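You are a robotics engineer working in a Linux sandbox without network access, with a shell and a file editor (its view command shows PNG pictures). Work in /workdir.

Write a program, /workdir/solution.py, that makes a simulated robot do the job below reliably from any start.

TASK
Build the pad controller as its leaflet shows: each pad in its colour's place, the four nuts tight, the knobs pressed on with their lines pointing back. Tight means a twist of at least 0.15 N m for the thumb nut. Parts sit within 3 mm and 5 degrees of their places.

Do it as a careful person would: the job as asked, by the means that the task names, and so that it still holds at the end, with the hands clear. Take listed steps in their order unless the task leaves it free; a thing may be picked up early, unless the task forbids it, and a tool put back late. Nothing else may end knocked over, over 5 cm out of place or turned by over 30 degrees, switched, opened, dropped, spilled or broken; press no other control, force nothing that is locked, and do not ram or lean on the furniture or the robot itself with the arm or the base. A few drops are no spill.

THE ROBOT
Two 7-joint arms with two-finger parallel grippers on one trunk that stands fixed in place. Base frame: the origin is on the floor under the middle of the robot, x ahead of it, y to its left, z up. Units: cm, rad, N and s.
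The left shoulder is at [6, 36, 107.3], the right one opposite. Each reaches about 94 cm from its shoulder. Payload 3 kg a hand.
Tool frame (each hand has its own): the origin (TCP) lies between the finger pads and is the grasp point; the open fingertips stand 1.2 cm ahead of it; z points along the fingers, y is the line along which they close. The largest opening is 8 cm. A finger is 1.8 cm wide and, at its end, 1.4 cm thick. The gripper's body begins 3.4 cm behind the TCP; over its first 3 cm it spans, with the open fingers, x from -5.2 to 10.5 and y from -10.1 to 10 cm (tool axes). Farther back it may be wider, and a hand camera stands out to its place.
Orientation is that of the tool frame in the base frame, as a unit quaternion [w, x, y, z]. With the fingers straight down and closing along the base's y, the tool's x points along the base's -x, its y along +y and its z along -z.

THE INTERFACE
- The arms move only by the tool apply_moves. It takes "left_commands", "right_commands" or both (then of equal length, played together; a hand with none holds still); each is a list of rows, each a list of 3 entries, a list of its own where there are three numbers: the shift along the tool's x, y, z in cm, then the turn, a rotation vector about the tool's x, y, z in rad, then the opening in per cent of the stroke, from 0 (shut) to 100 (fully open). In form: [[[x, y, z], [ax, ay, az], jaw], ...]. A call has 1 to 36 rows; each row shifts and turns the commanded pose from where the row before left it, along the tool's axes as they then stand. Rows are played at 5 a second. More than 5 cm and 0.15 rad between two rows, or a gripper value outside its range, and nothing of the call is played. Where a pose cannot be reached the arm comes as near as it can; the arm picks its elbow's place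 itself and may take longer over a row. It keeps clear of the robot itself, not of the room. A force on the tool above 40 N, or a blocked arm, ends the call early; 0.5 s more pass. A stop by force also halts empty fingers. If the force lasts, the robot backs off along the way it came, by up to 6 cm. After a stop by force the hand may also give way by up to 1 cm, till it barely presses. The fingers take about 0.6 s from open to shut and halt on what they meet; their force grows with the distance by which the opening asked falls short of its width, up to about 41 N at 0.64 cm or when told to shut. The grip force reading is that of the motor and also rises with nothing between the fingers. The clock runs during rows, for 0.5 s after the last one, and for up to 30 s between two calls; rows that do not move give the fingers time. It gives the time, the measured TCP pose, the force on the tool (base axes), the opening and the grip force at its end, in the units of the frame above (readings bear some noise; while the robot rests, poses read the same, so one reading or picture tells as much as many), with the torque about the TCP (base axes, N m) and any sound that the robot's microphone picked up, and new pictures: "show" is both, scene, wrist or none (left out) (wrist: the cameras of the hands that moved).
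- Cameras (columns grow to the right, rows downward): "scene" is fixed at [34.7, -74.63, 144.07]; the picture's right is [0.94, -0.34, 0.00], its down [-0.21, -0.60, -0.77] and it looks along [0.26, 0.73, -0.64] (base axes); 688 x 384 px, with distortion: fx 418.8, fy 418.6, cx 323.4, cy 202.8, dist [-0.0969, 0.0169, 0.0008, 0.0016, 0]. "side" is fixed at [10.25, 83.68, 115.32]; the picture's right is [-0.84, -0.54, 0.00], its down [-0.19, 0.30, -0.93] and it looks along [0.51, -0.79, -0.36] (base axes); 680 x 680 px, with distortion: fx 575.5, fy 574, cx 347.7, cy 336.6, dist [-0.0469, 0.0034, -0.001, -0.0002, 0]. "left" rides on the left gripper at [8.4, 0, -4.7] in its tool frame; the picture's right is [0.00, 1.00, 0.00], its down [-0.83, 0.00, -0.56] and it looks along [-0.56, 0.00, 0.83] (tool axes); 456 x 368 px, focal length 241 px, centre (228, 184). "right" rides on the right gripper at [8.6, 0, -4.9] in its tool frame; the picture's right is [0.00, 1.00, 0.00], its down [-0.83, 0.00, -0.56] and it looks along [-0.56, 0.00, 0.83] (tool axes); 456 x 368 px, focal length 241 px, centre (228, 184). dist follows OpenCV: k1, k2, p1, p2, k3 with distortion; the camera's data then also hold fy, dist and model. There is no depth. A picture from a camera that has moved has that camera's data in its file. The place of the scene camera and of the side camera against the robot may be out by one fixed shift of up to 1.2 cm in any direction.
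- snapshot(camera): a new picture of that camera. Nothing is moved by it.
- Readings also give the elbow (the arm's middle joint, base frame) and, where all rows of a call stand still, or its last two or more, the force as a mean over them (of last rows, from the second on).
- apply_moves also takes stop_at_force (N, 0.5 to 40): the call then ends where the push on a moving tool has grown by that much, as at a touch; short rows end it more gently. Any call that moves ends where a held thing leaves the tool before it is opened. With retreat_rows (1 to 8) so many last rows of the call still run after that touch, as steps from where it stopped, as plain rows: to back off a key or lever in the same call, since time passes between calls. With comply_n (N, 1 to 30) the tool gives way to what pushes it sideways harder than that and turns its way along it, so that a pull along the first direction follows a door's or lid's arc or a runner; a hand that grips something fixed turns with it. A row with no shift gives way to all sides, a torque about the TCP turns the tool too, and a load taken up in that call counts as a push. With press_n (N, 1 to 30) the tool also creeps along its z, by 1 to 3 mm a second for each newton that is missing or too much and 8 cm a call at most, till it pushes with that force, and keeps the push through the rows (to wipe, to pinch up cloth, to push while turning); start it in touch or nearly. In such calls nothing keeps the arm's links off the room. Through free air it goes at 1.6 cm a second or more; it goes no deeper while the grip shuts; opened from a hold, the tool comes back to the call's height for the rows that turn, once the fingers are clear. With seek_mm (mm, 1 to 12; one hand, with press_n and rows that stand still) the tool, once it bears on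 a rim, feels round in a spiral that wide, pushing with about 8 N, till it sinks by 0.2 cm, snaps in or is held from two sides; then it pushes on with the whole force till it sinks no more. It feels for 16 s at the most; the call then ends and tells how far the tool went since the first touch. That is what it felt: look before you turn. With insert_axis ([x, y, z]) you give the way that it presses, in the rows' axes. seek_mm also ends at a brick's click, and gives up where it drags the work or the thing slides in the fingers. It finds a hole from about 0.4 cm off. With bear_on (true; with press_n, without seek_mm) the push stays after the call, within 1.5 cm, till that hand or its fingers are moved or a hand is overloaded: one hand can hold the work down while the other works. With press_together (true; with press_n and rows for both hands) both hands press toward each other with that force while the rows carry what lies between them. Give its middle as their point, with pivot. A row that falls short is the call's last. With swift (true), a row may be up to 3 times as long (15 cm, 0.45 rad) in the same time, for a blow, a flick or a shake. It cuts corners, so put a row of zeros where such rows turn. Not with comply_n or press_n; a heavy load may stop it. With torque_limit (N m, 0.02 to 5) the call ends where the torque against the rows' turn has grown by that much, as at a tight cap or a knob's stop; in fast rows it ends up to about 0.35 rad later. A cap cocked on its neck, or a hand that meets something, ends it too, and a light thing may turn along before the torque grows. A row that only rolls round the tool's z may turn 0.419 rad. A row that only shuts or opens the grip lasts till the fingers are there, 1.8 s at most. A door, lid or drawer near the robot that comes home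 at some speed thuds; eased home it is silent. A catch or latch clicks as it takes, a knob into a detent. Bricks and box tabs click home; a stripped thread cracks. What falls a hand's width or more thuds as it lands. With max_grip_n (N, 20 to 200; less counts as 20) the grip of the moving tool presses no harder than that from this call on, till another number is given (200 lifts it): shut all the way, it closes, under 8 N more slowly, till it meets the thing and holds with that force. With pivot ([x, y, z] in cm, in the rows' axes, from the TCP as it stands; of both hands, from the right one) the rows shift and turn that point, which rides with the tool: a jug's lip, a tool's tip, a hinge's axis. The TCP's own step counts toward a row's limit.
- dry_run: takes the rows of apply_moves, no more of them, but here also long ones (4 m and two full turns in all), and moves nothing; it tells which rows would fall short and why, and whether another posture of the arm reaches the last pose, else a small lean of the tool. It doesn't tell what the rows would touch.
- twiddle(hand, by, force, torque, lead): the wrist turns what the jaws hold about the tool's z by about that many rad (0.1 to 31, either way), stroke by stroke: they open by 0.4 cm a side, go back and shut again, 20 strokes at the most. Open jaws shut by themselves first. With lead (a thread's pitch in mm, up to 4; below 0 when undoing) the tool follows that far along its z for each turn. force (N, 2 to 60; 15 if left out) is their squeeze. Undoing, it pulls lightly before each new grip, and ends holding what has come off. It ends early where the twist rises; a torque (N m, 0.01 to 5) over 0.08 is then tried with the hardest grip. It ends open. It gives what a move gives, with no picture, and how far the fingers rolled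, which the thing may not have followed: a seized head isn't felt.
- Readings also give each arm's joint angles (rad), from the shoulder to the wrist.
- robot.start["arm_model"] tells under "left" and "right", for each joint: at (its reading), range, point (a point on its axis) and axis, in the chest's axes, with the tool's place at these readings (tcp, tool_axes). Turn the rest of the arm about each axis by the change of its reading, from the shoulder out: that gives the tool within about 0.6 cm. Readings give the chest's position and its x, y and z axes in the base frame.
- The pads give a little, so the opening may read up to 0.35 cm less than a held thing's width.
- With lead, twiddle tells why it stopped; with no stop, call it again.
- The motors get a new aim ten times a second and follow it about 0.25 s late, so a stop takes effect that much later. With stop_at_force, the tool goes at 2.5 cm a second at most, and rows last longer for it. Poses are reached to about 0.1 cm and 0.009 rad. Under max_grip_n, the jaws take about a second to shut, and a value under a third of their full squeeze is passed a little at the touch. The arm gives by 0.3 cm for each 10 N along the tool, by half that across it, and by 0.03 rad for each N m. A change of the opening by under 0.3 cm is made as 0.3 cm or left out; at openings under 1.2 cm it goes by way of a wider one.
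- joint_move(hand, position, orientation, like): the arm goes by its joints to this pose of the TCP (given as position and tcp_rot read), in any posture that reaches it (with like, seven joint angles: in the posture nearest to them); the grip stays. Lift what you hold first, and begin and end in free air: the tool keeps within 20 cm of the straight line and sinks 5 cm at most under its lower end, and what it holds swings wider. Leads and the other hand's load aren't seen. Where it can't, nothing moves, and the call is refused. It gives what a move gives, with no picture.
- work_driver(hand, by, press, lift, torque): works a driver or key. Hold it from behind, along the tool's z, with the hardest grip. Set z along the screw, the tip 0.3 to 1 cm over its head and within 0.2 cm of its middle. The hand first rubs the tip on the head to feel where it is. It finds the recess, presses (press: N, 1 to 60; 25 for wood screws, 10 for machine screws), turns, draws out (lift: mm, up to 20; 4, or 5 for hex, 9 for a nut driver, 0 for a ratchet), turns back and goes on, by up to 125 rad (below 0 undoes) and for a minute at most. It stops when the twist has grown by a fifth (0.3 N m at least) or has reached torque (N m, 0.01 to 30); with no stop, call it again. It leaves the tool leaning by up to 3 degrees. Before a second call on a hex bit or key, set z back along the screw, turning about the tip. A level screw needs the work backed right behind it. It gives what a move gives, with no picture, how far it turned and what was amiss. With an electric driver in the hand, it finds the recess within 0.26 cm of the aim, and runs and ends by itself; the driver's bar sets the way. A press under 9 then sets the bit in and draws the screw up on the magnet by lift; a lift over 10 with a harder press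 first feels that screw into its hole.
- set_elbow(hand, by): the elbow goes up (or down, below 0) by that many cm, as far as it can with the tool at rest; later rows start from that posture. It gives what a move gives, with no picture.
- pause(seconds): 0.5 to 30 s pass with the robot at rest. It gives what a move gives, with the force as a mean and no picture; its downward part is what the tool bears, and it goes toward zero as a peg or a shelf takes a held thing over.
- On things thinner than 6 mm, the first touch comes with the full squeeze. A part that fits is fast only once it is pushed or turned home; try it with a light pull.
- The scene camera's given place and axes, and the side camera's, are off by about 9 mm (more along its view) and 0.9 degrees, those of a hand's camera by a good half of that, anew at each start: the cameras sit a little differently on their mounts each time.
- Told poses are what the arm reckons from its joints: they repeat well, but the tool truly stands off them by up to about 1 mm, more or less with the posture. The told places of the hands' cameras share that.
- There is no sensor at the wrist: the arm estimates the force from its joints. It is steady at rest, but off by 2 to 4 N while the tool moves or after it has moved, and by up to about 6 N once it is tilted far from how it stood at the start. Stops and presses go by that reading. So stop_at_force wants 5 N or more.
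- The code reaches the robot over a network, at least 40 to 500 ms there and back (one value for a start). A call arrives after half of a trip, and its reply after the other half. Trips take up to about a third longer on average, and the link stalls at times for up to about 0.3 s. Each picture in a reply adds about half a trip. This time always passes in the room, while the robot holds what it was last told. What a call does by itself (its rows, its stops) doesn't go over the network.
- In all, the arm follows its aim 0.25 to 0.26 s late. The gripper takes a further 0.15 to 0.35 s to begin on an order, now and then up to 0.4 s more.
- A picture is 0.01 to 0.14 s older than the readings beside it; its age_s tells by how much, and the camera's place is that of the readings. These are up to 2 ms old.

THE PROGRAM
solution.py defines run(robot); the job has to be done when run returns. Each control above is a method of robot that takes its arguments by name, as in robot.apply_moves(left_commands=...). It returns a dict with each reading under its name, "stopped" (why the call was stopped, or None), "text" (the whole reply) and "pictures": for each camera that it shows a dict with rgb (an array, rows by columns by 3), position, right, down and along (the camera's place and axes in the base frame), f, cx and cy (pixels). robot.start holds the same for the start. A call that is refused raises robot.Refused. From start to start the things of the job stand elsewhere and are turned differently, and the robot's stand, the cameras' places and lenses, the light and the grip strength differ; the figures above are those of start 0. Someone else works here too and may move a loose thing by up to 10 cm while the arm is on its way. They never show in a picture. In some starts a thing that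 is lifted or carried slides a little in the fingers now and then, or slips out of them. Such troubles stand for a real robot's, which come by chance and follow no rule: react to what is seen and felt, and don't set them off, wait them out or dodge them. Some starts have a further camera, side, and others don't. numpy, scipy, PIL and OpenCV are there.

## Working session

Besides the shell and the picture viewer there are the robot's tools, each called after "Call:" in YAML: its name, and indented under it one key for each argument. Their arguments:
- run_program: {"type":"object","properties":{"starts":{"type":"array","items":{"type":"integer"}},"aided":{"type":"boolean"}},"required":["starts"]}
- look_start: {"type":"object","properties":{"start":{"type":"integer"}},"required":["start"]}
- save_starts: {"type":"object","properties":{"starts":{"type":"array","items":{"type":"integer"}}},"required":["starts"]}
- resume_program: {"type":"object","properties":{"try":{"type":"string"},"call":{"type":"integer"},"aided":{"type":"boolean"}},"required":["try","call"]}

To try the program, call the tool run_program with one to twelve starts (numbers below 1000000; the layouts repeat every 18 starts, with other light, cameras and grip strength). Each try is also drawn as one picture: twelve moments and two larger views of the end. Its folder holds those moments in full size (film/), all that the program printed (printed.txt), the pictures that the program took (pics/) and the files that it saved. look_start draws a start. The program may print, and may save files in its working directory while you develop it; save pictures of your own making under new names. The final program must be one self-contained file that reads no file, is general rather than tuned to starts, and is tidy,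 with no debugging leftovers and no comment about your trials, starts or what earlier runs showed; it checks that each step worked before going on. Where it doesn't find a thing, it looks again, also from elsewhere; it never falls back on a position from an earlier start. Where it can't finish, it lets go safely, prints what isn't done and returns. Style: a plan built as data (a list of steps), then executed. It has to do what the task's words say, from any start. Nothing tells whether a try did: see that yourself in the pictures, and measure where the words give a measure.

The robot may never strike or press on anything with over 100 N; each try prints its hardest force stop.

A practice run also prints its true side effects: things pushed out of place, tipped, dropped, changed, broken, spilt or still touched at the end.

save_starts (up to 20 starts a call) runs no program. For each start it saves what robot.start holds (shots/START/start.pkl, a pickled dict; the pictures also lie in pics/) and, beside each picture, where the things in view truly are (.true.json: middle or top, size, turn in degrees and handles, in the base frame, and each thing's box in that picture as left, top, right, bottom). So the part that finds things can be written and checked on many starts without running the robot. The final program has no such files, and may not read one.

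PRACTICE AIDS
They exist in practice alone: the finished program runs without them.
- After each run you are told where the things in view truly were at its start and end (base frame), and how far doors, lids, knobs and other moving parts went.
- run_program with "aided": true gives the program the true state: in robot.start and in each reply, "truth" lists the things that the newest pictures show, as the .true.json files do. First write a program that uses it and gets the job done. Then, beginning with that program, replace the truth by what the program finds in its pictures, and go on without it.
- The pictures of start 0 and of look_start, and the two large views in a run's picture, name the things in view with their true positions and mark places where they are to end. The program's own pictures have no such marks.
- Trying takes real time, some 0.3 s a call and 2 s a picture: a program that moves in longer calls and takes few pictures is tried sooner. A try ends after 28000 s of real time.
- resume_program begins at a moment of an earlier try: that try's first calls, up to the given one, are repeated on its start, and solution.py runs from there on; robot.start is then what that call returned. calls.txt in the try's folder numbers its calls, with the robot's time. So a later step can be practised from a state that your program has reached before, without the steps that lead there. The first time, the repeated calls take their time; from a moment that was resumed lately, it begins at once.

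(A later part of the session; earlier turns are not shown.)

```bash
cd /workdir; cat src/g_job.py
```

```text
# ---------------------------------------------------------------- the steps of the job

class Builder(Worker):
    def __init__(self, robot):
        super().__init__(robot)
        self.done = set()  # the goals of the plan that have been reached
        self.overview = []  # the first pictures
        self.order = None  # the pads' colours, pocket by pocket
        self.trestles = {}  # where the sheets lay at first
        self.fallen = []  # the small parts that have been lost, where they were last known
        self.stray = set()  # the sheets that have been let go where they don't belong

    def survey(self, _):
        """Finds everything, and learns how the hands' cameras sit."""
        scene, pictures = self.scene, []
        for hand in self.hands:
            hand.go(moved(hand.aim, [0, 0, max(0, hand.home[2, 3] - hand.aim[2, 3])]), hand.home)
        for views in (SURVEY, SECOND_SURVEY):
            pictures += self.sweep(views)
            for hand in self.hands:
                hand.lens.gains = white_balance([picture for picture in pictures if picture.lens is hand.lens])
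            heights = {"base": FLOOR_HEIGHT, **{name: TRESTLE_HEIGHT + THICKNESS[name] for name in THICKNESS}}
            matches = {name: match_stencil(name, pictures, TABLE + height) for name, height in heights.items()}
            if min(score for _, score in matches.values()) > 0.55:
                break
        else:
            raise Trouble("base, board and plate aren't all to be found")
        scene.poses = {name: pose for name, (pose, _) in matches.items()}
        self.take_stock(pictures)
        for hand in self.hands:
            pictures.append(self.calibrate(hand, pictures))
        base = fit(SHAPES["base"], scene.poses["base"], pictures, LEVEL, (6, 4, 3, 2), tone=hues).pose
        scene.poses["base"] = facing_front(base, pictures)
        self.take_stock(pictures)
        self.overview, self.trestles = pictures, {name: scene.poses[name] for name in THICKNESS}

    def take_stock(self, pictures):
        scene = self.scene
        scene.low[:] = False
        scene.note(pictures, first=True)
        scene.loose = [part for part in scene.loose if scene.ground(part.place) == TABLE]
        places = np.vstack([part.place for part in scene.loose if not part.doubts] + scene.solids())
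        self.safe, scene.front = BENCH.outline(places), places[:, 0].min()

    def calibrate(self, hand, earlier):
        """Fits the camera's place on its mount, and the table's height, on the sheet that lies nearest."""
        name = min(THICKNESS, key=lambda name: apart(self.scene.poses[name][:3, 3], hand.shoulder))
        for _ in range(3):
            pictures = [self.look(hand, self.scene.poses[name][:3, 3], 27, -0.45, -1.2 * hand.side)]
            pose = match_stencil(name, pictures, self.scene.poses[name][2, 3])[0]
            self.scene.poses[name] = pose = fit(SHAPES[name], pose, pictures, LEVEL, (10, 8, 6, 4)).pose
            for yaw in (-3.0, -1.5, 0.0):
                self.travel(hand, tool_pose(pose[:3, 3] + [0, 0, 6], yaw * hand.side))
                pictures.append(hand.picture())
            hand.lens.error = np.zeros(6)
            found = fit(SHAPES[name], pose, pictures, UPRIGHT, (16, 12, 10, 8, 6, 4, 3, 2, 1.5), calibrate=True)
            if found.share > 0.8:
                rise = TABLE + TRESTLE_HEIGHT + THICKNESS[name] - found.pose[2, 3]
                self.scene.poses[name] = moved(found.pose, [0, 0, rise])
                hand.rise, hand.aim = hand.rise + rise, moved(hand.aim, [0, 0, rise])
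                for picture in earlier + pictures:
                    picture.tool = moved(picture.tool, [0, 0, rise * (picture.lens is hand.lens)])
                return pictures[0]
        raise Trouble(f"the {hand.name} camera couldn't be calibrated")

    def read_leaflet(self, _):
        base = self.scene.poses["base"]
        votes = Counter(order for picture in self.overview for order in leaflet_orders(picture, base))
        for x, y in product((6, -6, 16, -16), (15, 22)):
            if votes and votes.most_common(1)[0][1] >= max(2, 0.7 * votes.total()):
                self.order = votes.most_common(1)[0][0]
                return
            target = carry(base, [x, y, 2])
            votes.update(leaflet_orders(self.look(self.nearest_hand(target), target, 27, 0, yaw_of(base) + np.pi / 2), base))
        raise Trouble("the leaflet can't be read")

    def measure(self, hand):
        """Measures where the base and what lies on it stand, as this hand sees it."""
        scene = self.scene
        name = ["base", *scene.laid][-1]
        for _ in range(2):
            pose = scene.poses[name]
            pictures = [self.look(hand, pose[:3, 3], 23, -0.15, yaw_of(pose) + np.pi / 2 + yaw) for yaw in (-0.7, 0, 0.7)]
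            hidden, tone = scene.solids_on(name), hues if name == "base" else np.asarray
            found = fit(SHAPES[name], pose, pictures, LEVEL, (8, 6, 4, 3, 2), hidden, tone=tone)
            if found.share > (0.42 if name == "base" else 0.6):
                scene.set_pose(name, found.pose)
                if name != "plate":
                    studs = fit(stud_shape(1.1, 2.1), moved(found.pose, [0, 0, -SEAT.get(name, 0)]), pictures, LEVEL,
                                (3, 2, 1.5), tone=dimmed)
                    scene.poses["base"] = studs.pose if studs.share > 0.6 else scene.poses["base"]
                return pictures
            match = match_stencil(name, pictures, pose[2, 3])[0]
            scene.set_pose(name, level_pose(*match[:3, 3], yaw_of(pose) + wrap(yaw_of(match) - yaw_of(pose), np.pi)))
        raise Trouble(f"the {name} isn't to be found")

    def within_reach(self, base, spare):
        """Whether each part can be fitted by a hand if the base stands there."""
        scene = self.scene
        carriers = [self.nearest_hand(scene.poses[name][:3, 3]) for name in THICKNESS if name not in scene.laid]
        places = carry(base, [(*spot, 1) for spot in STUDS + SHAFTS + POCKETS])
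        room = BENCH.read(BENCH.clearance(scene.relief().heights > 20), places).min()
        return (all(hand.reaches(base[:3, 3], spare) for hand in carriers) and room > 8.5 + spare
                and all(any(hand.reaches(place, spare) for hand in self.hands) for place in places))

    def draw_base(self, _):
        """Where the base stands too far off, clears the table before it and draws it near by its front studs."""
        scene = self.scene
        for _ in range(3):
            base = scene.poses["base"]
            if self.within_reach(base, 0):
                return
            pull = next((pull for pull in np.arange(1, 22, 0.5)
                         if self.within_reach(base @ level_pose(0, -pull, 0), 0.8)), 22)
            self.clear(carry(base, box((0, -pull / 2 - 1), (14.8, 8.6 + pull / 2), 0, 0)))
            self.measure(self.hands[0])
            self.drag(pull)
            self.measure(self.hands[0])
        raise Trouble("the base is out of reach")

    def clear(self, area):
        """Moves the parts that lie before the base out of this area."""
        scene, self.kept_clear = self.scene, BENCH.outline(area)
        middle, checked = carry(scene.poses["base"], [0, -12, 0]), False
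        for _ in range(20):
            parts = [part for part in scene.loose if part.doubts < 2 and BENCH.read(self.kept_clear, part.solid()).any()
                     and carry(inverse(scene.poses["base"]), part.place)[1] < -6]
            if parts:
                hand, checked = self.nearest_hand(parts[0].place), False
                if self.examine(hand, parts[0]):
                    self.pick(hand, parts[0])
                    self.set_aside(hand, hand)
            elif checked:
                return
            else:
                scene.note([self.look(self.nearest_hand(middle), middle, 30)])
                checked = True
        raise Trouble("the table before the base couldn't be cleared")

    def drag(self, pull):
        base = self.scene.poses["base"]
        holds = [base @ tool_pose([*stud, 2.4], yaw) for stud, yaw in zip(STUDS[2:], (0, np.pi))]
        for hand, hold in zip(self.hands, holds):
            hand.jaw = 3.0
            self.travel(hand, moved(hold, [0, 0, 3]), alone=hand is self.hands[0])
        try:
            for hand, hold in zip(self.hands, holds):
                if not hand.play(hold, step=0.5, rest=1, stop_at_force=12):
                    raise Trouble("the fingers met something beside a stud")
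            for hand in self.hands:
                hand.set_jaw(0, max_grip_n=200)
            if any(not 0.25 < hand.width < 0.7 for hand in self.hands):
                raise Trouble("the fingers didn't close on the studs")
            for _ in range(4):
                move_together(self.hands, -pull / 4 * base[:3, 1], 0.7)
                if any(np.linalg.norm(hand.miss(hand.aim)[:3]) > 0.5 for hand in self.hands):
                    break
            self.scene.set_pose("base", moved(base, [*(self.hands[0].pose - holds[0])[:2, 3], 0]))
        finally:
            for hand in self.hands:
                hand.release(3.0)
            self.kept_clear[:] = False

    def locate_sheet(self, hand, name):
        """Finds a sheet on its trestle or, failing that, wherever and however it lies."""
        scene, shape = self.scene, SHAPES[name]
        pictures = [self.look(hand, scene.poses[name][:3, 3], 27, -0.4)]
        found = fit(shape, scene.poses[name], pictures, LEVEL, (8, 6, 4, 3, 2))
        for _ in range(0 if found.share > 0.75 and name not in self.stray else 3):
            pose = match_stencil(name, pictures[-2:], TABLE + 2.5)[0]
            pictures = [self.look(hand, pose[:3, 3], 29, lean, hand.easy_yaw(pose[:3, 3]) + turned)
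                        for lean, turned in ((-0.3, -1.2), (-0.3, 1.2), (-0.6, 0))]
            pose = match_stencil(name, pictures[-1:], TABLE + 2.5)[0]
            starts = [nudged(pose, [0, 0, rise, *tilt, 0]) for rise in (-1.5, 0, 1.5)
                      for tilt in ((0, 0), (0.2, 0), (-0.2, 0), (0, 0.12), (0, -0.12))]
            found = max((fit(shape, start, pictures, ANY, (14, 10, 8, 6, 4, 3, 2)) for start in starts),
                        key=lambda found: found.count)
            if found.share > 0.55:
                break
        if found.share <= 0.55:
            raise Trouble(f"the {name} isn't to be found")
        scene.poses[name] = found.pose

    def pick_sheet(self, hand, name):
        """Takes a sheet by the rib between its two middle back pockets or windows."""
        scene = self.scene
        height, width = {"board": (1.23, 0.97), "plate": (0.8, 1.19)}[name]
        relief, choices = scene.relief(name), []
        for yaw in (np.pi / 2, -np.pi / 2):
            grip = tool_pose([0, 0, height], yaw)
            placed = self.choose(hand, [Choice(0, scene.seat_of(name) @ grip, 2)], relief)
            choices.append(Choice(placed.cost, scene.poses[name] @ grip, 2.25))
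        grip = self.choose(hand, choices, relief)
        held, hand.jaw = inverse(grip.pose) @ scene.poses[name], grip.opening
        self.travel(hand, nudged(grip.pose, [0, 0, -3.5, 0, 0, 0]))
        found = fit(SHAPES[name], scene.poses[name], [hand.picture()], UPRIGHT, (8, 6, 4, 3, 2))
        if found.share < 0.5:
            raise Trouble(f"the {name} isn't as it was seen")
        scene.poses[name], pose = found.pose, found.pose @ inverse(held)
        hand.settle(nudged(pose, [0, 0, height - 1.8, 0, 0, 0]), 0.1)
        hand.lower(moved(pose, [0, 0, -0.25 * (name == "board")]), 0.35)
        hand.ease_off(0.12 * (name == "board"))
        hand.set_jaw(0, max_grip_n=200)
        if abs(hand.width - width) > 0.25:
            hand.release(grip.opening)
            self.stray.add(name)
            raise Trouble(f"the fingers didn't close on the {name}")
        held[2, 3] = (inverse(hand.pose) @ found.pose)[2, 3]
        hand.load = Load(name, held, hand.width)
        self.stray.discard(name)
        hand.go(moved(hand.aim, [0, 0, 2.5 if scene.is_on_base(pose[:3, 3], 10) else 1]), step=0.3, rest=0)

    def check_sheet_in_hand(self, hand):
        picture, load = hand.picture(), hand.load
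        starts = [nudged(picture.tool @ load.pose, [0, 0, -slide, 0, 0, 0]) for slide in (0, 0.4)]
        found = max((fit(SHAPES[load.name], start, [picture], ANY, (10, 7, 5, 3, 2)) for start in starts),
                    key=lambda found: found.count)
        if found.share < 0.6:
            raise Trouble(f"the {load.name} isn't in the fingers as it should be")
        hand.load = load._replace(pose=inverse(picture.tool) @ found.pose)

    def put_back(self, hand):
        """Lays the sheet that the hand holds on its trestle."""
        name = hand.load.name
        pose = self.trestles[name] @ inverse(hand.load.pose)
        self.travel(hand, moved(pose, [0, 0, 1.5]))
        hand.lower(moved(pose, [0, 0, -0.2]), 0.35)
        self.scene.poses[name] = self.trestles[name]
        hand.release(hand.width + 0.6)

    def lay_sheet(self, name):
        scene = self.scene
        hand = self.nearest_hand(self.trestles[name][:3, 3])
        self.check_pads(list(scene.mounted), self.measure(hand))
        self.locate_sheet(hand, name)
        self.pick_sheet(hand, name)
        seat = scene.seat_of(name)
        over = 2.45 + THICKNESS[name] + SEAT["board"] * (name == "plate") - SEAT[name]
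        self.travel(hand, moved(seat @ inverse(hand.load.pose), [0, 0, over + 1.0]))
        self.check_sheet_in_hand(hand)
        pose = seat @ inverse(hand.load.pose)
        hand.settle(moved(pose, [0, 0, over + 0.15]))
        # A sheet drops the last bit of the way: the fingertips would meet the pads, or pinch the board on the floor.
        pose[2, 3] = scene.poses["board"][2, 3] + KINDS["red"].height + TIP if name == "plate" else pose[2, 3] + 0.2
        for radius in (0.08, 0.13, 0.18, 0.24):
            if hand.lower(moved(pose, [0, 0, -0.05])) < 0.25:
                break
            hand.wiggle(pose, radius, radius / 16)
        scene.poses[name] = hand.pose @ hand.load.pose
        self.stray.add(name)
        hand.release(hand.width + 0.6)
        pictures = [hand.picture(), self.look(hand, seat[:3, 3], 20, -0.1, yaw_of(seat) + np.pi / 2 + 0.7)]
        found = fit(SHAPES[name], seat, pictures, ANY, (12, 8, 5, 3, 2))
        if found.share < 0.6 or not self.accept_sheet(name, found.pose):
            raise Trouble(f"the {name} doesn't lie flat on the base")

    def is_seated(self, name, pose, aside, above):
        """Whether a sheet at this pose has no corner farther than that from where it belongs."""
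        rim = box((0, 0), SHEET, 0, 0)
        return (abs(carry(pose, rim) - carry(self.scene.seat_of(name), rim)) < [aside, aside, above]).all()

    def ease_down(self, name):
        """Presses lightly on the ends of a sheet that hangs on the studs or the pads, the higher end first."""
        pose = self.scene.poses[name]
        for place in sorted(carry(pose, [(-10.6, 0, TIP), (10.6, 0, TIP)]), key=lambda place: -place[2]):
            hand = self.hand_for(place)
            goal = self.choose(hand, [Choice(0, tool_pose(place, yaw_of(pose) + yaw), 0) for yaw in (0, np.pi)]).pose
            hand.jaw = 0.0
            self.travel(hand, moved(goal, [0, 0, 1.5]))
            goal[2, 3] = self.scene.seat_of(name)[2, 3] + TIP
            for radius in (0.15, 0.3):
                if hand.lower(moved(goal, [0, 0, -0.1])) > 0.2:
                    hand.wiggle(goal, radius, 0.0)
            hand.lower(moved(goal, [0, 0, -0.5]), lag=0.4)
            hand.release(0.0)

    def accept_sheet(self, name, pose):
        """Takes a sheet as laid if, at this pose, it lies flat in its seat."""
        seat = self.scene.seat_of(name)
        if not self.is_seated(name, pose, 1.5, 0.3):
            return False
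        self.scene.poses[name] = level_pose(*pose[:2, 3], seat[2, 3], yaw_of(pose))
        self.scene.laid.append(name)
        self.stray.discard(name)
        self.done.add(name)
        return True

    def bring_over(self, hand, spot, height, yaws):
        """Holds the part over its spot on the top sheet; returns the pose that the part is to have there."""
        scene, name = self.scene, self.scene.laid[-1]
        poses = [scene.poses[name] @ level_pose(*spot, 0, yaw) @ inverse(hand.load.pose) for yaw in yaws]
        pose = self.choose(hand, [Choice(0, pose, hand.width + 0.3) for pose in poses]).pose
        target = inverse(scene.poses[name]) @ pose @ hand.load.pose
        self.travel(hand, moved(pose, [0, 0, height]))
        picture = hand.picture()
        self.check_in_hand(hand, picture)
        hidden = [carry(picture.tool, load_solid(hand.load)), *scene.solids_on(name)]
        found = fit(SHAPES[name], scene.poses[name], [picture], UPRIGHT, (8, 6, 4, 3, 2), hidden)
        if found.share < 0.5 or abs(found.pose[2, 3] - scene.poses[name][2, 3]) > 0.3:
            raise Trouble(f"the {name} isn't where it was")
        scene.set_pose(name, found.pose)
        return found.pose @ target

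    def check_in_hand(self, hand, picture):
        """Sees how far the part has slid in the fingers, and how a knob's line points."""
        load = hand.load
        starts = [Part(load.name, moved(picture.tool @ load.pose, [0, 0, -slide])) for slide in (0, 0.3, 0.6, 0.9)]
        found = max((fit_part(start, [picture], (4, 3, 2), (2, 5) if load.name == "knob" else (2,)) for start in starts),
                    key=lambda found: found.count)
        if found.share > 0.5:
            hand.load = load._replace(pose=inverse(picture.tool) @ found.pose)

    def fit_on(self, hand, target, over, rest):
        """Lowers the held part from a height over its target till it rests no more than that far above it."""
        hand.settle(moved(target @ inverse(hand.load.pose), [0, 0, over]))
        for radius in (0.12, 0.2, 0.3, None):
            if hand.lower(moved(target @ inverse(hand.load.pose), [0, 0, -0.1]), 0.35) < rest + 0.1:
                return
            self.check_in_hand(hand, hand.picture())
            if (hand.pose @ hand.load.pose)[2, 3] < target[2, 3] + rest:
                return
            if radius:
                hand.wiggle(target @ inverse(hand.load.pose), radius, 0.03)
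        raise Trouble(f"the {hand.load.name} doesn't go into its place")

    def inspect(self, hand, spot):
        """Looks at the nut or knob on a spot from two sides; returns how high it stands over the plate."""
        scene, part = self.scene, self.scene.mounted[spot]
        plate, easy, pictures = scene.poses["plate"], hand.easy_yaw(part.place), []
        hand.jaw = 4.0
        for turned in sorted((-1.5, 1.5), key=lambda turned: abs(easy + turned - hand.split(hand.aim)[6])):
            self.travel(hand, tool_pose(carry(plate, [*spot, 6]), easy + turned))
            pictures.append(hand.picture())
        starts = [Part(part.name, plate @ level_pose(*spot, rise)) for rise in (0, 0.5)]
        found = max((fit_part(start, pictures, (8, 6, 4, 3, 2), UPRIGHT) for start in starts), key=lambda found: found.count)
        if found.share < 0.45 or scene.pin_under(Part(part.name, found.pose)) != spot:
            self.fallen.append(scene.mounted.pop(spot))
            raise Trouble(f"the {part.name} isn't in its place")
        part.pose = found.pose
        return found.pose[2, 3] - plate[2, 3]

    def check_pads(self, pockets, pictures):
        """Makes sure that the pads' colours show where their tops should be."""
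        for pocket in pockets:
            pad = self.scene.mounted[pocket]
            top = carry(pad.pose, corners(*[np.linspace(-1.25, 1.25, 11)] * 2, (1.5,)))
            shown = np.hstack([sample(np.uint8(part_masks(picture)[pad.name]), picture.project(top)[None])
                               [sample(picture.free(), picture.project(top)[None]) > 0] for picture in pictures])
            if shown.sum() < 0.88 * len(shown):
                self.fallen.append(self.scene.mounted.pop(pocket))
                self.done.discard(pocket)
                raise Trouble(f"a {pad.name} pad doesn't sit in its pocket")

    def seat_pad(self, pocket):
        scene, colour = self.scene, self.order[POCKETS.index(pocket)]
        neighbours = [np.subtract(spot, pocket) for spot in scene.mounted if apart(spot, pocket) < 5]
        hemmed_in = all(any(abs(step[axis]) > 1 for step in neighbours) for axis in (0, 1))
        hand = self.fetch(colour, carry(scene.poses["board"], [*pocket, 0]), 0.8 if hemmed_in else 0.4)
        pad = Part(colour, self.bring_over(hand, pocket, 2.7, around(4)))
        self.fit_on(hand, pad.pose, 1.65 if neighbours else 0.9, 0.17)
        hand.load, width, across = None, hand.width, hand.aim[:3, 1]
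        crowd = sum(scene.poses["board"][:3, :2] @ step @ across for step in neighbours)
        if abs(crowd) > 2:  # one finger stands between two pads, so the hand gives way as it opens
            hand.set_jaw(width + 0.4)
            hand.play(moved(hand.aim, -0.2 * np.sign(crowd) * across))
        hand.release(width + 0.8)
        scene.mounted[pocket] = pad
        self.check_pads([pocket], [hand.picture()])

    def stroke(self, hand, place, by, grip):
        """Takes the nut whose foot is at this place afresh, and turns it on; the fingers slip once it is tight."""
        pose = tool_pose(place + [0, 0, 0.45 + TIP], hand.easy_yaw(place) + by / 2)
        hand.set_jaw(2.6)
        hand.roll(hand.split(hand.aim)[6] - hand.split(pose)[6])
        hand.go(pose, step=0.8)
        hand.set_jaw(0, max_grip_n=grip)
        if abs(hand.width - KINDS["nut"].width) > 0.25:
            hand.release(2.6)
            raise Trouble("the fingers didn't close on the nut")
        hand.roll(by)

    def screw_nut(self, stud):
        scene = self.scene
        seat = carry(scene.poses["plate"], [*stud, 0])
        if stud not in scene.mounted:
            hand = self.fetch("nut", seat)
            nut = Part("nut", self.bring_over(hand, stud, 2.6, around(24)))
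            self.fit_on(hand, nut.pose, 1.45, 0.75)
            scene.mounted[stud] = nut
            hand.release(2.8)
        hand = self.hand_for(seat)
        rise = self.inspect(hand, stud)
        seat[:2] = scene.mounted[stud].place[:2]
        for height in np.arange(np.clip(rise, 0, 0.55), -0.08, -PITCH * 4.6 / (2 * np.pi)):
            self.stroke(hand, seat + [0, 0, max(0, height)], 4.6, 20)
        hand.set_jaw(2.6, max_grip_n=200)
        tight = any(hand.twiddle(6, force=25, lead=10 * PITCH, torque=0.17) for _ in range(3))
        self.stroke(hand, seat, 1.6, 38)
        hand.release(2.8)
        if self.inspect(hand, stud) > 0.25 or not tight:
            raise Trouble("the nut isn't tight")

    def retake_knob(self, shaft):
        """Takes hold of a knob that stands on its shaft."""
        hand = self.hand_for(self.scene.mounted[shaft].place)
        self.inspect(hand, shaft)
        knob = self.scene.mounted[shaft].pose
        grips = [Choice(0, tool_pose(carry(knob, [0, 0, 0.5 + TIP]), yaw), 2.8) for yaw in around(24)]
        hand.jaw, pose = 2.8, self.choose(hand, grips).pose
        self.travel(hand, moved(pose, [0, 0, 2.5]))
        hand.go(pose, step=0.5)
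        hand.set_jaw(0, max_grip_n=200)
        if abs(hand.width - KINDS["knob"].width) > 0.3:
            hand.release(2.8)
            raise Trouble("the fingers didn't close on the knob")
        hand.load = Load("knob", inverse(hand.pose) @ knob, hand.width)
        return hand

    def press_knob(self, shaft):
        scene = self.scene
        if shaft in scene.mounted:
            hand, forces = self.retake_knob(shaft), [0]
        else:
            hand, forces = self.fetch("knob", carry(scene.poses["plate"], [*shaft, 0]), 0.5), [29, 33]
            self.fit_on(hand, moved(self.bring_over(hand, shaft, 2.8, [0]), [0, 0, 0.13]), 1.6, 0.4)
        scene.mounted.pop(shaft, None)
        for force in forces:
            if hand.press(force) or hand.tug():
                scene.mounted[shaft] = Part("knob", hand.pose @ hand.load.pose)
                return hand.release(3.0)
        raise Trouble("the knob isn't fast on its shaft")

    def unload(self, hand):
        """Takes note of what the hand has dropped, or puts down what it holds."""
        if hand.has_dropped():
            name, pose, hand.load = hand.load.name, hand.pose @ hand.load.pose, None
            if name in KINDS:
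                self.fallen.append(Part(name, pose))
            else:
                self.scene.poses[name] = pose
                self.stray.add(name)
        if hand.pose[2, 3] < TABLE + 6.5:
            hand.play(moved(hand.aim, [0, 0, np.clip(TABLE + 8 - hand.aim[2, 3], 0, 3)]), step=0.7)
        if hand.load and hand.load.name in KINDS:
            self.set_aside(hand, hand)
        elif hand.load:
            self.put_back(hand)

    def recover(self):
        """Frees the hands, and sees to whatever has fallen, has moved or lies where it doesn't belong."""
        for hand in self.hands:
            self.unload(hand)
        while self.fallen:
            part = self.fallen.pop()
            self.retrieve(self.nearest_hand(part.place), part.name, part.place)
        for name in list(self.stray):
            hand = self.nearest_hand(self.trestles[name][:3, 3])
            self.locate_sheet(hand, name)
            if self.is_seated(name, self.scene.poses[name], 0.5, 1.3):
                self.ease_down(name)
                self.locate_sheet(hand, name)
            if not self.accept_sheet(name, self.scene.poses[name]):
                self.pick_sheet(hand, name)
                self.put_back(hand)
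        if self.scene.laid:
            self.measure(self.nearest_hand(self.scene.poses["base"][:3, 3]))

    def withdraw(self):
        """Leaves the hands empty and clear."""
        for hand, _ in product(self.hands, range(3)):
            with suppress(Trouble, hand.robot.Refused):
                self.unload(hand)
                self.park(hand)


Step = namedtuple("Step", "title action goal")
PLAN = [
    Step("find the parts", Builder.survey, "survey"),
    Step("read the leaflet", Builder.read_leaflet, "leaflet"),
    Step("bring the base within reach", Builder.draw_base, "base"),
    Step("lay the board on the base", Builder.lay_sheet, "board"),
    *(Step(f"seat pad {index + 1}", Builder.seat_pad, POCKETS[index]) for index in (0, 1, 2, 3, 4, 6, 7, 5)),
    Step("lay the face plate over the pads", Builder.lay_sheet, "plate"),
    *(Step(f"tighten nut {index + 1}", Builder.screw_nut, STUDS[index]) for index in (0, 3, 1, 2)),
    *(Step(f"press on knob {index + 1}", Builder.press_knob, shaft) for index, shaft in enumerate(SHAFTS)),
]


def run(robot):
    builder, failures, troubled = Builder(robot), Counter(), False
    while (pending := [step for step in PLAN if step.goal not in builder.done]) and failures[pending[0].goal] < 8:
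        step = pending[0]
        try:
            if troubled:
                builder.recover()
            else:
                step.action(builder, step.goal)
                builder.done.add(step.goal)
            troubled = False
        except (Trouble, robot.Refused) as trouble:
            print(f"{step.title}: {trouble}")
            failures[step.goal] += 1
            troubled = True
    builder.withdraw()
    print("Not done: " + "; ".join(step.title for step in pending) if pending else "The controller is built.")
```

```bash
cd /workdir; cat src/f_moves.py; cat src/e_scene.py
```

```text
# ---------------------------------------------------------------- looking, fetching and carrying

Choice = namedtuple("Choice", "cost pose opening width", defaults=[None])  # width: of what a grip is to close on
SURVEY = [(55, 42, -0.45), (55, 12, -0.45), (68, 12, 0), (70, 42, 0)]  # x, y (towards the hand's side) and lean
SECOND_SURVEY = [(47, 27, -0.5), (58, -3, -0.3), (74, 27, 0.1), (62, 55, -0.3)]
LEANS = (0, 0.15, 0.3, 0.38, -0.15, -0.3, -0.45, -0.6, -0.75)  # below 0, the camera is on the upper side
STEEP_LEANS = (0.5, -0.9, -1.05)  # for turning a part over


def load_solid(load):
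    """Points of what a hand holds, in the tool's frame."""
    if load.name in KINDS:
        return Part(load.name, load.pose).solid()
    return carry(load.pose, corners(*(np.linspace(-half, half, 9) for half in SHEET), (-0.2,)))


def grips(part, tips):
    """Ways to take a part with the fingertips that high over what it lies on; the nearer to its axis, the better."""
    kind, axis, ground = KINDS[part.name], part.pose[:3, 2], part.solid()[:, 2].min()
    upward = axis / axis[2] if abs(axis[2]) > 0.6 else np.array([0, 0, 1])
    spins = around(4 if part.name in PADS else 24 if part.upright else 48)
    ways = -np.stack([np.cos(spins), np.sin(spins)], axis=1) @ part.pose[:3, :2].T
    spans = [(spin, way, kind.width) for spin, way in zip(spins, ways) if abs(way[2]) < abs(ways[:, 2]).min() + 0.03]
    spans += [(0, side * axis, kind.height) for side in (-1, 1) if abs(axis[2]) < 0.25]
    rooms = {1.7: 0, 0.9: 0.5, **({0.2: 1 if part.snags else 2.7} if part.name in PADS else {})}  # and their costs
    for (spin, way, width), lean, room, raised in product(spans, LEANS, rooms, (0, 0.4)):
        height = ground + min(tips + raised, kind.height - 0.65) + 0.55 * np.cos(lean) + 0.9 * abs(np.sin(lean))
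        pose = tool_pose(part.place + max(0, height - part.place[2]) * upward, np.arctan2(-way[0], way[1]), lean)
        slant = np.arccos(np.clip(-pose[:3, 2] @ axis, -1, 1))
        if part.upright:
            askew = abs(wrap(spin)) if part.name == "knob" else 0
            cost = (3 + slant if lean else 0) + (2 if askew > 0.3 else askew)
        else:
            cost = 4 * slant + (2 + abs(lean)) * (width != kind.width) + 2 * (slant > 2 and lean < 0)
        cost += rooms[room] + 2 * raised + 3 * sum(abs(pose[:3, 1] @ snag) > 0.9 for snag in part.snags)
        yield Choice(cost, nudged(pose, [0, 0, 0.55 - TIP, 0, 0, 0]), width + room, width)


class Worker:
    def __init__(self, robot):
        self.hands = [Hand(robot, "left"), Hand(robot, "right")]
        self.scene = Scene()
        self.safe = None  # where parts may be set down
        self.kept_clear = np.zeros(BENCH.places.shape[:2], bool)
        self.mistaken = []  # the parts that weren't there on a closer look

    def other(self, hand):
        return self.hands[1 - self.hands.index(hand)]

    def nearest_hand(self, place):
        return min(self.hands, key=lambda hand: apart(hand.shoulder, place))

    def hand_for(self, place):
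        """Of the hands that reach a place, the one that is nearer to it now; else that with the nearer shoulder."""
        hands = [hand for hand in self.hands if hand.reaches(place)] or [self.nearest_hand(place)]
        return min(hands, key=lambda hand: apart(hand.pose[:3, 3], place))

    def choose(self, hand, choices, relief=None):
        """Of the choices, the cheapest once strain, crowding and the wrist's turn are counted in."""
        relief, yaw = relief or self.scene.relief(), hand.split(hand.aim)[6]
        best = Choice(np.inf, None, None)
        for choice in sorted(choices, key=lambda choice: choice.cost):
            if choice.cost >= best.cost:
                break
            cost = choice.cost + 10 * hand.strain(choice.pose) + 0.03 * abs(hand.split(choice.pose)[6] - yaw)
            if cost < best.cost:
                crowding = relief.crowding([choice.pose], choice.opening)[0]
                cost += crowding * (3 + 4 * crowding)
                best = min(best, choice._replace(cost=cost), key=lambda choice: choice.cost)
        return best

    def route(self, hand, goal):
        """The lowest way to the goal that is clear."""
        relief = self.scene.relief(hand.load and hand.load.name)
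        start, load, best = hand.aim, hand.load and load_solid(hand.load), (np.inf, None)
        for lift, bend in product((0, 1.5, 3, 5, 8, 30), (0, 9, 18)):
            cost = 0.03 * lift + 0.01 * bend
            if cost < best[0]:
                low = max(start[2, 3], goal[2, 3])
                top = max(low, min(low + lift, TABLE + 31))
                route = [moved(pose, [-back, 0, top - pose[2, 3]])
                         for pose, back in ((start, 0), (hand.between(start, goal, 0.5), bend), (goal, 0))] + [goal]
                way = list(hand.way(route, 1.5))
                cost += (relief.crowding(way, max(hand.jaw, hand.width), load, 0.7) ** 2).sum()
                cost += sum(max(0, hand.strain(pose) - 2) for pose in way[::4])
                best = min(best, (cost, route), key=lambda pair: pair[0])
        return best[1]

    def travel(self, hand, goal, alone=True):
        """Goes to the goal once the other hand has made room; from a fresh posture where the arm can't follow."""
        if alone:
            self.park(self.other(hand))
        step = 2.5 if hand.load else 3.5
        if hand.load or not hand.is_wound():
            with suppress(Shortfall):
                return hand.go(*self.route(hand, goal), step=step)
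        hand.unwind()
        hand.go(*self.route(hand, goal), step=step)

    def park(self, hand):
        if np.linalg.norm(hand.miss(hand.home)[:3]) > 2:
            self.travel(hand, hand.home, alone=False)

    def look(self, hand, target, distance=24, lean=-0.6, yaw=None):
        """A picture of the target, from straight above unless another lean is asked for or needed."""
        hand.jaw, firm = 8.0, 0.1 if yaw is None else 1.0
        yaw = hand.split(hand.aim)[6] if yaw is None else yaw
        views = [Choice(firm * abs(wrap(turned)) + 4 * more, view_pose(target, distance, yaw + turned, lean + more), 8)
                 for turned, more in product(around(16), (0, 0.2, 0.4, 0.6))]
        self.travel(hand, self.choose(hand, views).pose)
        return hand.picture()

    def sweep(self, views):
        """Pictures of the whole table."""
        pictures = []
        for hand in self.hands:
            self.park(self.other(hand))
            self.park(hand)
            hand.jaw = 8.0
            for x, y, lean in views:
                hand.go(tool_pose([x, y * hand.side, TABLE + 30], 0, lean))
                pictures.append(hand.picture())
            hand.go(hand.home)
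        return pictures

    def choose_part(self, name, target):
        """The part of that name which is best taken to the target, and the hand for it."""
        def doubts(part):
            return part.doubts and part.doubts + sum(part.is_near(other, 2) for other in self.mistaken)

        def cost(pair):
            hand, part = pair
            detour = 25 * (not hand.reaches(part.pose[:3, 3])) + 12 * (not hand.reaches(target))
            return (detour + 100 * doubts(part) + apart(part.place, target) + 0.05 * apart(hand.pose[:3, 3], part.place)
                    + 2 * max(0, apart(hand.shoulder, part.place) - 76))

        for views, most in ((None, 1), (SURVEY, 2), (SECOND_SURVEY, 4)):
            if views:
                self.scene.note(self.sweep(views))
            parts = [part for part in self.scene.loose if part.name == name and doubts(part) <= most
                     and BENCH.read(BENCH.clearance(self.safe), part.place) < 18]
            if parts:
                return min(product(self.hands, parts), key=cost)
        raise Trouble(f"no {name} is to be found")

    def examine(self, hand, part):
        """Looks at a part from above, and from more sides if it is in doubt; whether it is there."""
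        scene = self.scene
        pictures, earlier = [self.look(hand, part.place)], scene.loose
        scene.note(pictures)
        if part not in scene.loose:
            for other in scene.loose:
                if other not in earlier and other.is_near(part, 12):
                    other.doubts = max(1, other.doubts - 1)
            return False
        if part.doubts or fit_part(part, pictures).share < 0.6:
            yaw = hand.easy_yaw(part.place)
            pictures += [self.look(hand, part.place, 18, 0, yaw + turned) for turned in (-2.0, 0, 2.0)]
            masks = [scene.masks(picture)[part.name] for picture in pictures]
            found = fit_any_way(part, pictures, masks, scene.ground(part.place))
            if found.share < 0.55 or scene.is_mounted(Part(part.name, found.pose)):
                scene.loose.remove(part)
                return False
            part.pose, part.doubts = found.pose, 1
            if part.upright and abs(found.pose[2, 3] - TABLE) < 0.2:
                part.pose, part.doubts = level_pose(*found.pose[:2, 3], TABLE, yaw_of(found.pose)), 0
        return True

    def pick(self, hand, part, tips=0.4):
        grip = self.choose(hand, grips(part, tips if part.upright else 0.25), self.scene.relief(part))
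        hand.jaw = grip.opening
        self.travel(hand, nudged(grip.pose, [0, 0, -3.5, 0, 0, 0]))
        found = fit_part(part, [hand.picture()], (8, 6, 4, 3, 2))
        seen = Part(part.name, found.pose)
        if found.share < 0.35 or not part.is_near(seen, 0.7):
            part.doubts = 1
            raise Trouble(f"the {part.name} isn't as it was seen")
        turned = wrap(yaw_of(found.pose) - yaw_of(part.pose)) * (part.upright and part.name != "nut")
        pose, part.pose = swung(grip.pose, np.r_[seen.place - part.place, 0, 0, turned]), found.pose
        hand.go(nudged(pose, [0, 0, -2.2, 0, 0, 0]), step=1.5)
        arrived = hand.play(pose, step=0.5, rest=1, stop_at_force=12) or hand.pose[2, 3] < pose[2, 3] + 0.3
        for radius in (0.15, 0.3):
            if not arrived and pose[2, 2] < -0.99:
                hand.lower(pose)
                hand.wiggle(pose, radius, 0.02)
                arrived = hand.lower(pose) < 0.3
        if arrived:
            hand.set_jaw(0, max_grip_n=20 if part.name in PADS else 200)
        if not arrived or abs(hand.width - grip.width) > (0.5 if part.doubts else 0.3):
            hand.release(grip.opening)
            part.doubts, part.snags = 1, (*part.snags, pose[:3, 1])
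            raise Trouble(f"the fingers didn't close on the {part.name}")
        self.scene.loose.remove(part)
        held = inverse(pose) @ part.pose
        held[[0, 2], 3] = (inverse(hand.pose) @ part.pose)[[0, 2], 3]
        hand.load = Load(part.name, held, hand.width)
        if not hand.play(moved(hand.aim, [0, 0, 1]), step=0.5, slack=0.33):
            hand.play(moved(hand.aim, [0, 0, -0.6]), step=0.3)
            hand.release(grip.opening)
            raise Trouble(f"the {part.name} doesn't come away")

    def free_spot(self, hand, receiver):
        """A place on the table with room for the fingers, near the hand and best within the receiver's reach."""
        room = BENCH.clearance((self.scene.relief().heights > 0) | self.kept_clear)
        costs = np.linalg.norm(BENCH.places - hand.pose[:2, 3], axis=-1) + 25 * np.maximum(0, 4.6 - room)
        costs += 4 * np.maximum(0, 13 - BENCH.clearance(self.scene.relief().heights > 4)) + 1000 * ~self.safe
        if tilt_of(hand.pose @ hand.load.pose) > 1:  # it may tumble
            costs += 6 * np.maximum(0, 5 - BENCH.clearance(~self.safe))
        for arm, weight in ((hand, 30), (receiver, 8), (self.other(receiver), 0.5)):
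            costs += weight * np.maximum(0, np.linalg.norm(BENCH.places - arm.shoulder[:2], axis=-1) - 74.5)
        return np.r_[BENCH.places.reshape(-1, 2)[costs.argmin()], TABLE]

    def set_aside(self, hand, receiver):
        """Puts the part that the hand holds on the table, as upright as can be, and so that the receiver can take it."""
        spot, load = self.free_spot(hand, receiver), hand.load
        lowest = np.vstack([load_solid(load), corners((-0.9, 0.9), (-2.4, 2.4), (TIP + 0.15,))])
        overturned = np.pi - 0.12 - np.arctan2(KINDS[load.name].radius, KINDS[load.name].height / 2)
        outward, choices = unit(spot[:2] - hand.shoulder[:2]), []
        for yaw, lean in product(around(24), LEANS + STEEP_LEANS):
            pose = tool_pose(spot, yaw, lean)
            part = Part(load.name, pose @ load.pose)
            cost = 8 * tilt_of(part.pose) + 12 * (tilt_of(part.pose) > overturned)
            cost += 30 * max(0, pose[:2, 2] @ outward - 0.6)  # the wrist would hang low
            cost += load.name == "knob" and abs(wrap(yaw_of(part.pose) + np.pi / 2 - receiver.easy_yaw(spot))) > 2.2
            pose = moved(pose, [*(spot - part.place)[:2], TABLE - carry(pose, lowest)[:, 2].min()])
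            choices += [Choice(cost + 4.5 * drop, moved(pose, [0, 0, drop]), hand.width + 1) for drop in (0, 0.7, 1.4, 2.1)]
        pose = self.choose(hand, choices).pose
        self.travel(hand, moved(pose, [0, 0, 1.6]))
        hand.lower(moved(pose, [0, 0, -0.1]), 0.35)
        part = Part(load.name, hand.pose @ load.pose)
        yaw, doubts = yaw_of(part.pose), int(tilt_of(part.pose) > 0.1)
        self.scene.loose.append(Part(load.name, level_pose(*spot, yaw), doubts))
        hand.release(hand.width + 1)

    def fetch(self, name, target, tips=0.4):
        """Takes up a part in a grip that suits the target, setting it down on the way where that is needed."""
        for _ in range(14):
            hand, part = self.choose_part(name, target)
            if not self.examine(hand, part):
                self.mistaken.append(part)
                continue
            self.pick(hand, part, tips if hand.reaches(target) else 0.4)
            held = hand.load.pose
            if hand.reaches(target) and not part.doubts and held[2, 2] < -0.995 and (name != "knob" or held[0, 1] < -0.95):
                return hand
            self.set_aside(hand, hand if hand.reaches(target) else self.other(hand))
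        raise Trouble(f"no {name} could be taken up as it is needed")

    def retrieve(self, hand, name, place):
        """Looks for a part that has fallen near this place, and takes it off the controller if it lies there."""
        scene, tried = self.scene, [part for part in self.scene.loose if not part.doubts]
        for distance, lean, yaw in ((26, -0.6, None), (26, -0.1, 1.5), (26, -0.1, -1.5)):
            scene.note([self.look(hand, [*place[:2], TABLE + 2], distance, lean, yaw and hand.easy_yaw(place) + yaw)])
            parts = [part for part in scene.loose if part.name == name and part not in tried and apart(part.place, place) < 25]
            for part in sorted(parts, key=lambda part: 10 * part.doubts + apart(part.place, place))[:3]:
                tried.append(part)
                hand = self.hand_for(part.place)
                if not self.examine(hand, part):
                    continue
                if spot := scene.pin_under(part):
                    scene.loose.remove(part)
                    scene.mounted[spot] = Part(name, part.pose)
                elif scene.is_on_base(part.place, 2):
                    self.pick(hand, part)
                    self.set_aside(hand, hand)
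                return


# ---------------------------------------------------------------- what is known of the table

class Scene:
    def __init__(self):
        self.poses = {}  # of base, board and plate
        self.laid = []  # the sheets that lie on the base
        self.mounted = {}  # the small parts in their places, by their places in the kit
        self.loose = []
        self.front = 0.0  # the x at which the things on the table begin
        self.bare = np.zeros(BENCH.places.shape[:2], bool)  # where the table was last seen to be empty
        self.low = np.zeros(self.bare.shape, bool)  # where nothing tall stands

    def set_pose(self, name, pose):
        """Takes note of a pose, and moves along what is assembled with that thing."""
        assembly = ["base", *self.laid]
        if name in assembly:
            change = pose @ inverse(self.poses[name])
            change = level_pose(*(pose[:2, 3] - turn([0, 0, yaw_of(change)])[:2, :2] @ self.poses[name][:2, 3]), 0,
                                yaw_of(change))
            self.poses.update({other: change @ self.poses[other] for other in assembly})
            for part in self.mounted.values():
                part.pose = change @ part.pose
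        else:
            self.poses[name] = pose

    def seat_of(self, name):
        return moved(self.poses["base"], [0, 0, SEAT[name]])

    def solids(self, without=None):
        """The base and the sheets as convex solids."""
        return [carry(pose, box(middle, half, -FLOOR_HEIGHT if name == "base" else -0.2, top))
                for name, pose in self.poses.items() if name != without for middle, half, top in BLOCKS[name]]

    def mounted_solids(self, margin=0.0):
        return [part.solid(margin) for part in self.mounted.values()]

    def solids_on(self, name):
        """The parts that stand on a sheet and may hide its edges."""
        return [part.solid() for part in self.mounted.values() if (part.name in PADS) == (name == "board")]

    def pin_under(self, part):
        """The stud that a nut stands on, or the shaft that a knob stands on."""
        spots = {"nut": STUDS, "knob": SHAFTS}.get(part.name, []) if "plate" in self.laid and part.upright else []
        return next((spot for spot in spots if apart(carry(self.poses["plate"], [*spot, 0]), part.place) < 0.6), None)

    def ground(self, place):
        """The height at which a small part would lie at this place."""
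        return max([TABLE] + [pose[2, 3] for name, pose in self.poses.items()
                              if (abs(carry(inverse(pose), [*place[:2], pose[2, 3]])[:2]) < SHEET).all()])

    def is_on_base(self, place, margin=0.0):
        return (abs(carry(inverse(self.poses["base"]), place)[:2]) < np.add(SHEET, margin)).all()

    def masks(self, picture):
        """For each kind of part, where its colour shows without being that of something mounted."""
        masks, green = part_masks(picture), picture.toned(np.asarray)[..., 1]
        if "plate" in self.laid:
            plate = picture.cover([carry(self.poses["plate"], box((0, 0), SHEET, 0, 0)), *self.mounted_solids()])
            white = green[plate & picture.shows("white", "black")]
            masks["nut"] = np.where(plate, solid_patches(picture.shows("brass"), 5), masks["nut"])
            masks["knob"] &= ~plate | solid_patches(green < 0.35 * (np.median(white) if len(white) else 1))
        for part in self.mounted.values():
            masks[part.name] &= ~picture.cover([part.solid(0.15)])
        return {name: mask & (picture.free() > 0) for name, mask in masks.items()}

    def is_mounted(self, part):
        return any(np.linalg.norm(part.place - other.place) < 0.8 for other in self.mounted.values())

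    def sightings(self, picture):
        """The loose parts that the picture shows in full, taken to stand upright."""
        known = picture.shows("wood", "brass", "orange") | picture.cover(self.solids())
        rim, masks = grown(picture.free() == 0, 3), self.masks(picture)
        for name, mask in [*masks.items(), ("nut", masks["yellow"] & masks["nut"])]:
            for contour in cv2.findContours(np.uint8(mask), cv2.RETR_EXTERNAL, cv2.CHAIN_APPROX_NONE)[0]:
                pixels, kind = contour[:, 0] + 0.5, KINDS[name]
                if len(pixels) < 16 or cv2.contourArea(contour) < 0.75 * cv2.contourArea(cv2.convexHull(contour)):
                    continue
                ground = self.ground(picture.on_level(pixels.mean(axis=0), TABLE + 2))
                outline = np.float32(picture.on_level(pixels, ground + 0.55 * kind.height)[:, :2])
                (x, y), sizes, angle = cv2.minAreaRect(outline)
                if not (kind.areas[0] < cv2.contourArea(outline) < kind.areas[1] and max(sizes) < 2.6 * min(sizes)):
                    continue
                inside = cv2.fillPoly(np.zeros(mask.shape, np.uint8), [contour], 1) > 0
                if not rim[inside].any() and known[grown(inside, 13) & ~grown(inside, 7)].mean() > 0.5:
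                    found = fit_part(Part(name, level_pose(x, y, ground, np.radians(angle))), [picture], (4, 3, 2, 1.5))
                    holed = name in PADS and not mask[~grown(~inside, 9)].all()
                    yield Part(name, found.pose, int(found.share < 0.6) + int(found.share < 0.3) + int(holed))

    def note(self, pictures, first=False):
        """Brings the loose parts and the maps up to date. But at first, a part that turns up anew is in doubt."""
        fresh, bare, in_view = [], False, False
        for picture in pictures:
            parts = list(self.sightings(picture))
            fresh += [(100 * part.doubts + np.linalg.norm(part.place - picture.eye[:3, 3]), part) for part in parts]
            free, low = picture.free(), picture.shows("wood", "brass", "orange") & ~picture.woodwork
            solids = self.solids() + self.mounted_solids(0.4) + [part.solid(0.4) for part in parts]
            low = free * ~grown(opened(~(low | grown(picture.cover(solids), 7)), 3), 3)
            self.low |= sample(low, BENCH.pixels(picture, TABLE + 3.5)) > 0
            pixels = BENCH.pixels(picture, TABLE + 0.6)
            near = np.linalg.norm(BENCH.places - picture.eye[:2, 3], axis=-1) < picture.eye[2, 3] - TABLE
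            in_view |= near & (sample(free, pixels) > 0)
            bare |= near & (sample((picture.shows("wood") & ~picture.woodwork) * free, pixels) > 0)
        self.bare = np.where(in_view, ~opened(~bare, 2), self.bare)
        inner, earlier, self.loose = BENCH.clearance(~in_view), [] if first else self.loose, []
        for _, part in sorted(fresh, key=lambda pair: pair[0]):
            if not any(part.is_near(other, 1.7) for other in self.loose):
                known = next((other for other in earlier if part.is_near(other, 1.7 if other.doubts else 0.7)), None)
                if known is None:
                    part.doubts += not first
                elif part.doubts == 0 or known.doubts:
                    known.pose = part.pose
                self.loose.append(known or part)
        self.loose += [part for part in earlier if BENCH.read(inner, part.place) < 3.5
                       and not any(part.is_near(other, 1.7) for other in self.loose)]

    def relief(self, without=None):
        """How high things stand, leaving out one part or sheet."""
        heights = np.where(self.bare, 0, TRESTLE_HEIGHT)
        if isinstance(without, Part):
            heights[BENCH.outline(without.solid(0.45))] = 0
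        parts = [part for part in [*self.loose, *self.mounted.values()] if part is not without and not part.doubts]
        for solid in self.solids(without) + [part.solid() for part in parts]:
            heights = np.maximum(heights, BENCH.outline(solid) * (solid[:, 2].max() - TABLE))
        heights[opened(~self.low, 6) & (BENCH.places[..., 0] > self.front)] = 28
        return Relief(heights)


class Relief:
    def __init__(self, heights):
        self.heights, self.distances = heights, {}

    def clearance(self, points):
        """For each point, how far it is from anything that reaches its height; below 0 inside."""
        heights = points[..., 2] - TABLE
        levels = np.floor(np.clip(heights, 0, 7) / 0.25) * 0.25
        clearance = np.where(heights < 0.1, 3 * (heights - 0.6), 99.0)
        for level in np.unique(levels):
            if level not in self.distances:
                taken = self.heights > level
                self.distances[level] = BENCH.clearance(taken) - BENCH.clearance(~taken) - BENCH.step / 2
            here = (levels == level) & (heights < self.heights.max())
            clearance[here] = np.minimum(clearance[here], BENCH.read(self.distances[level], points[here]))
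        return clearance

    def crowding(self, poses, opening, load=None, headroom=0.0):
        """For each tool pose, by how many cm the gripper and its load come nearer to things than they should."""
        flank = [(0, TIP), (1.4, TIP), (1.5, 0.2), (1.6, -0.9), (2.3, -2.2)]
        fingers = [(x, side * (opening / 2 + out), z) for x in (-0.9, 0, 0.9) for side in (-1, 1) for out, z in flank]
        bar = corners((-5, -1, 3.5), np.linspace(-10, 10, 9), (-3.4, -10))
        body = np.vstack([bar, corners((6, 8.5, 10.5), (-2, 2), (-3.4, -7.5)), corners((-5, 5), (-5, 5), (-17, -26))])
        groups = [(fingers, 0.6, 0), (body, 1.8, 0.5)] + ([] if load is None else [(load, 0.6, 0)])
        return np.maximum(0, np.max([
            margin - self.clearance(np.stack([carry(pose, points) for pose in poses]) - [0, 0, sag + headroom]).min(1)
            for points, margin, sag in groups], axis=0))
```

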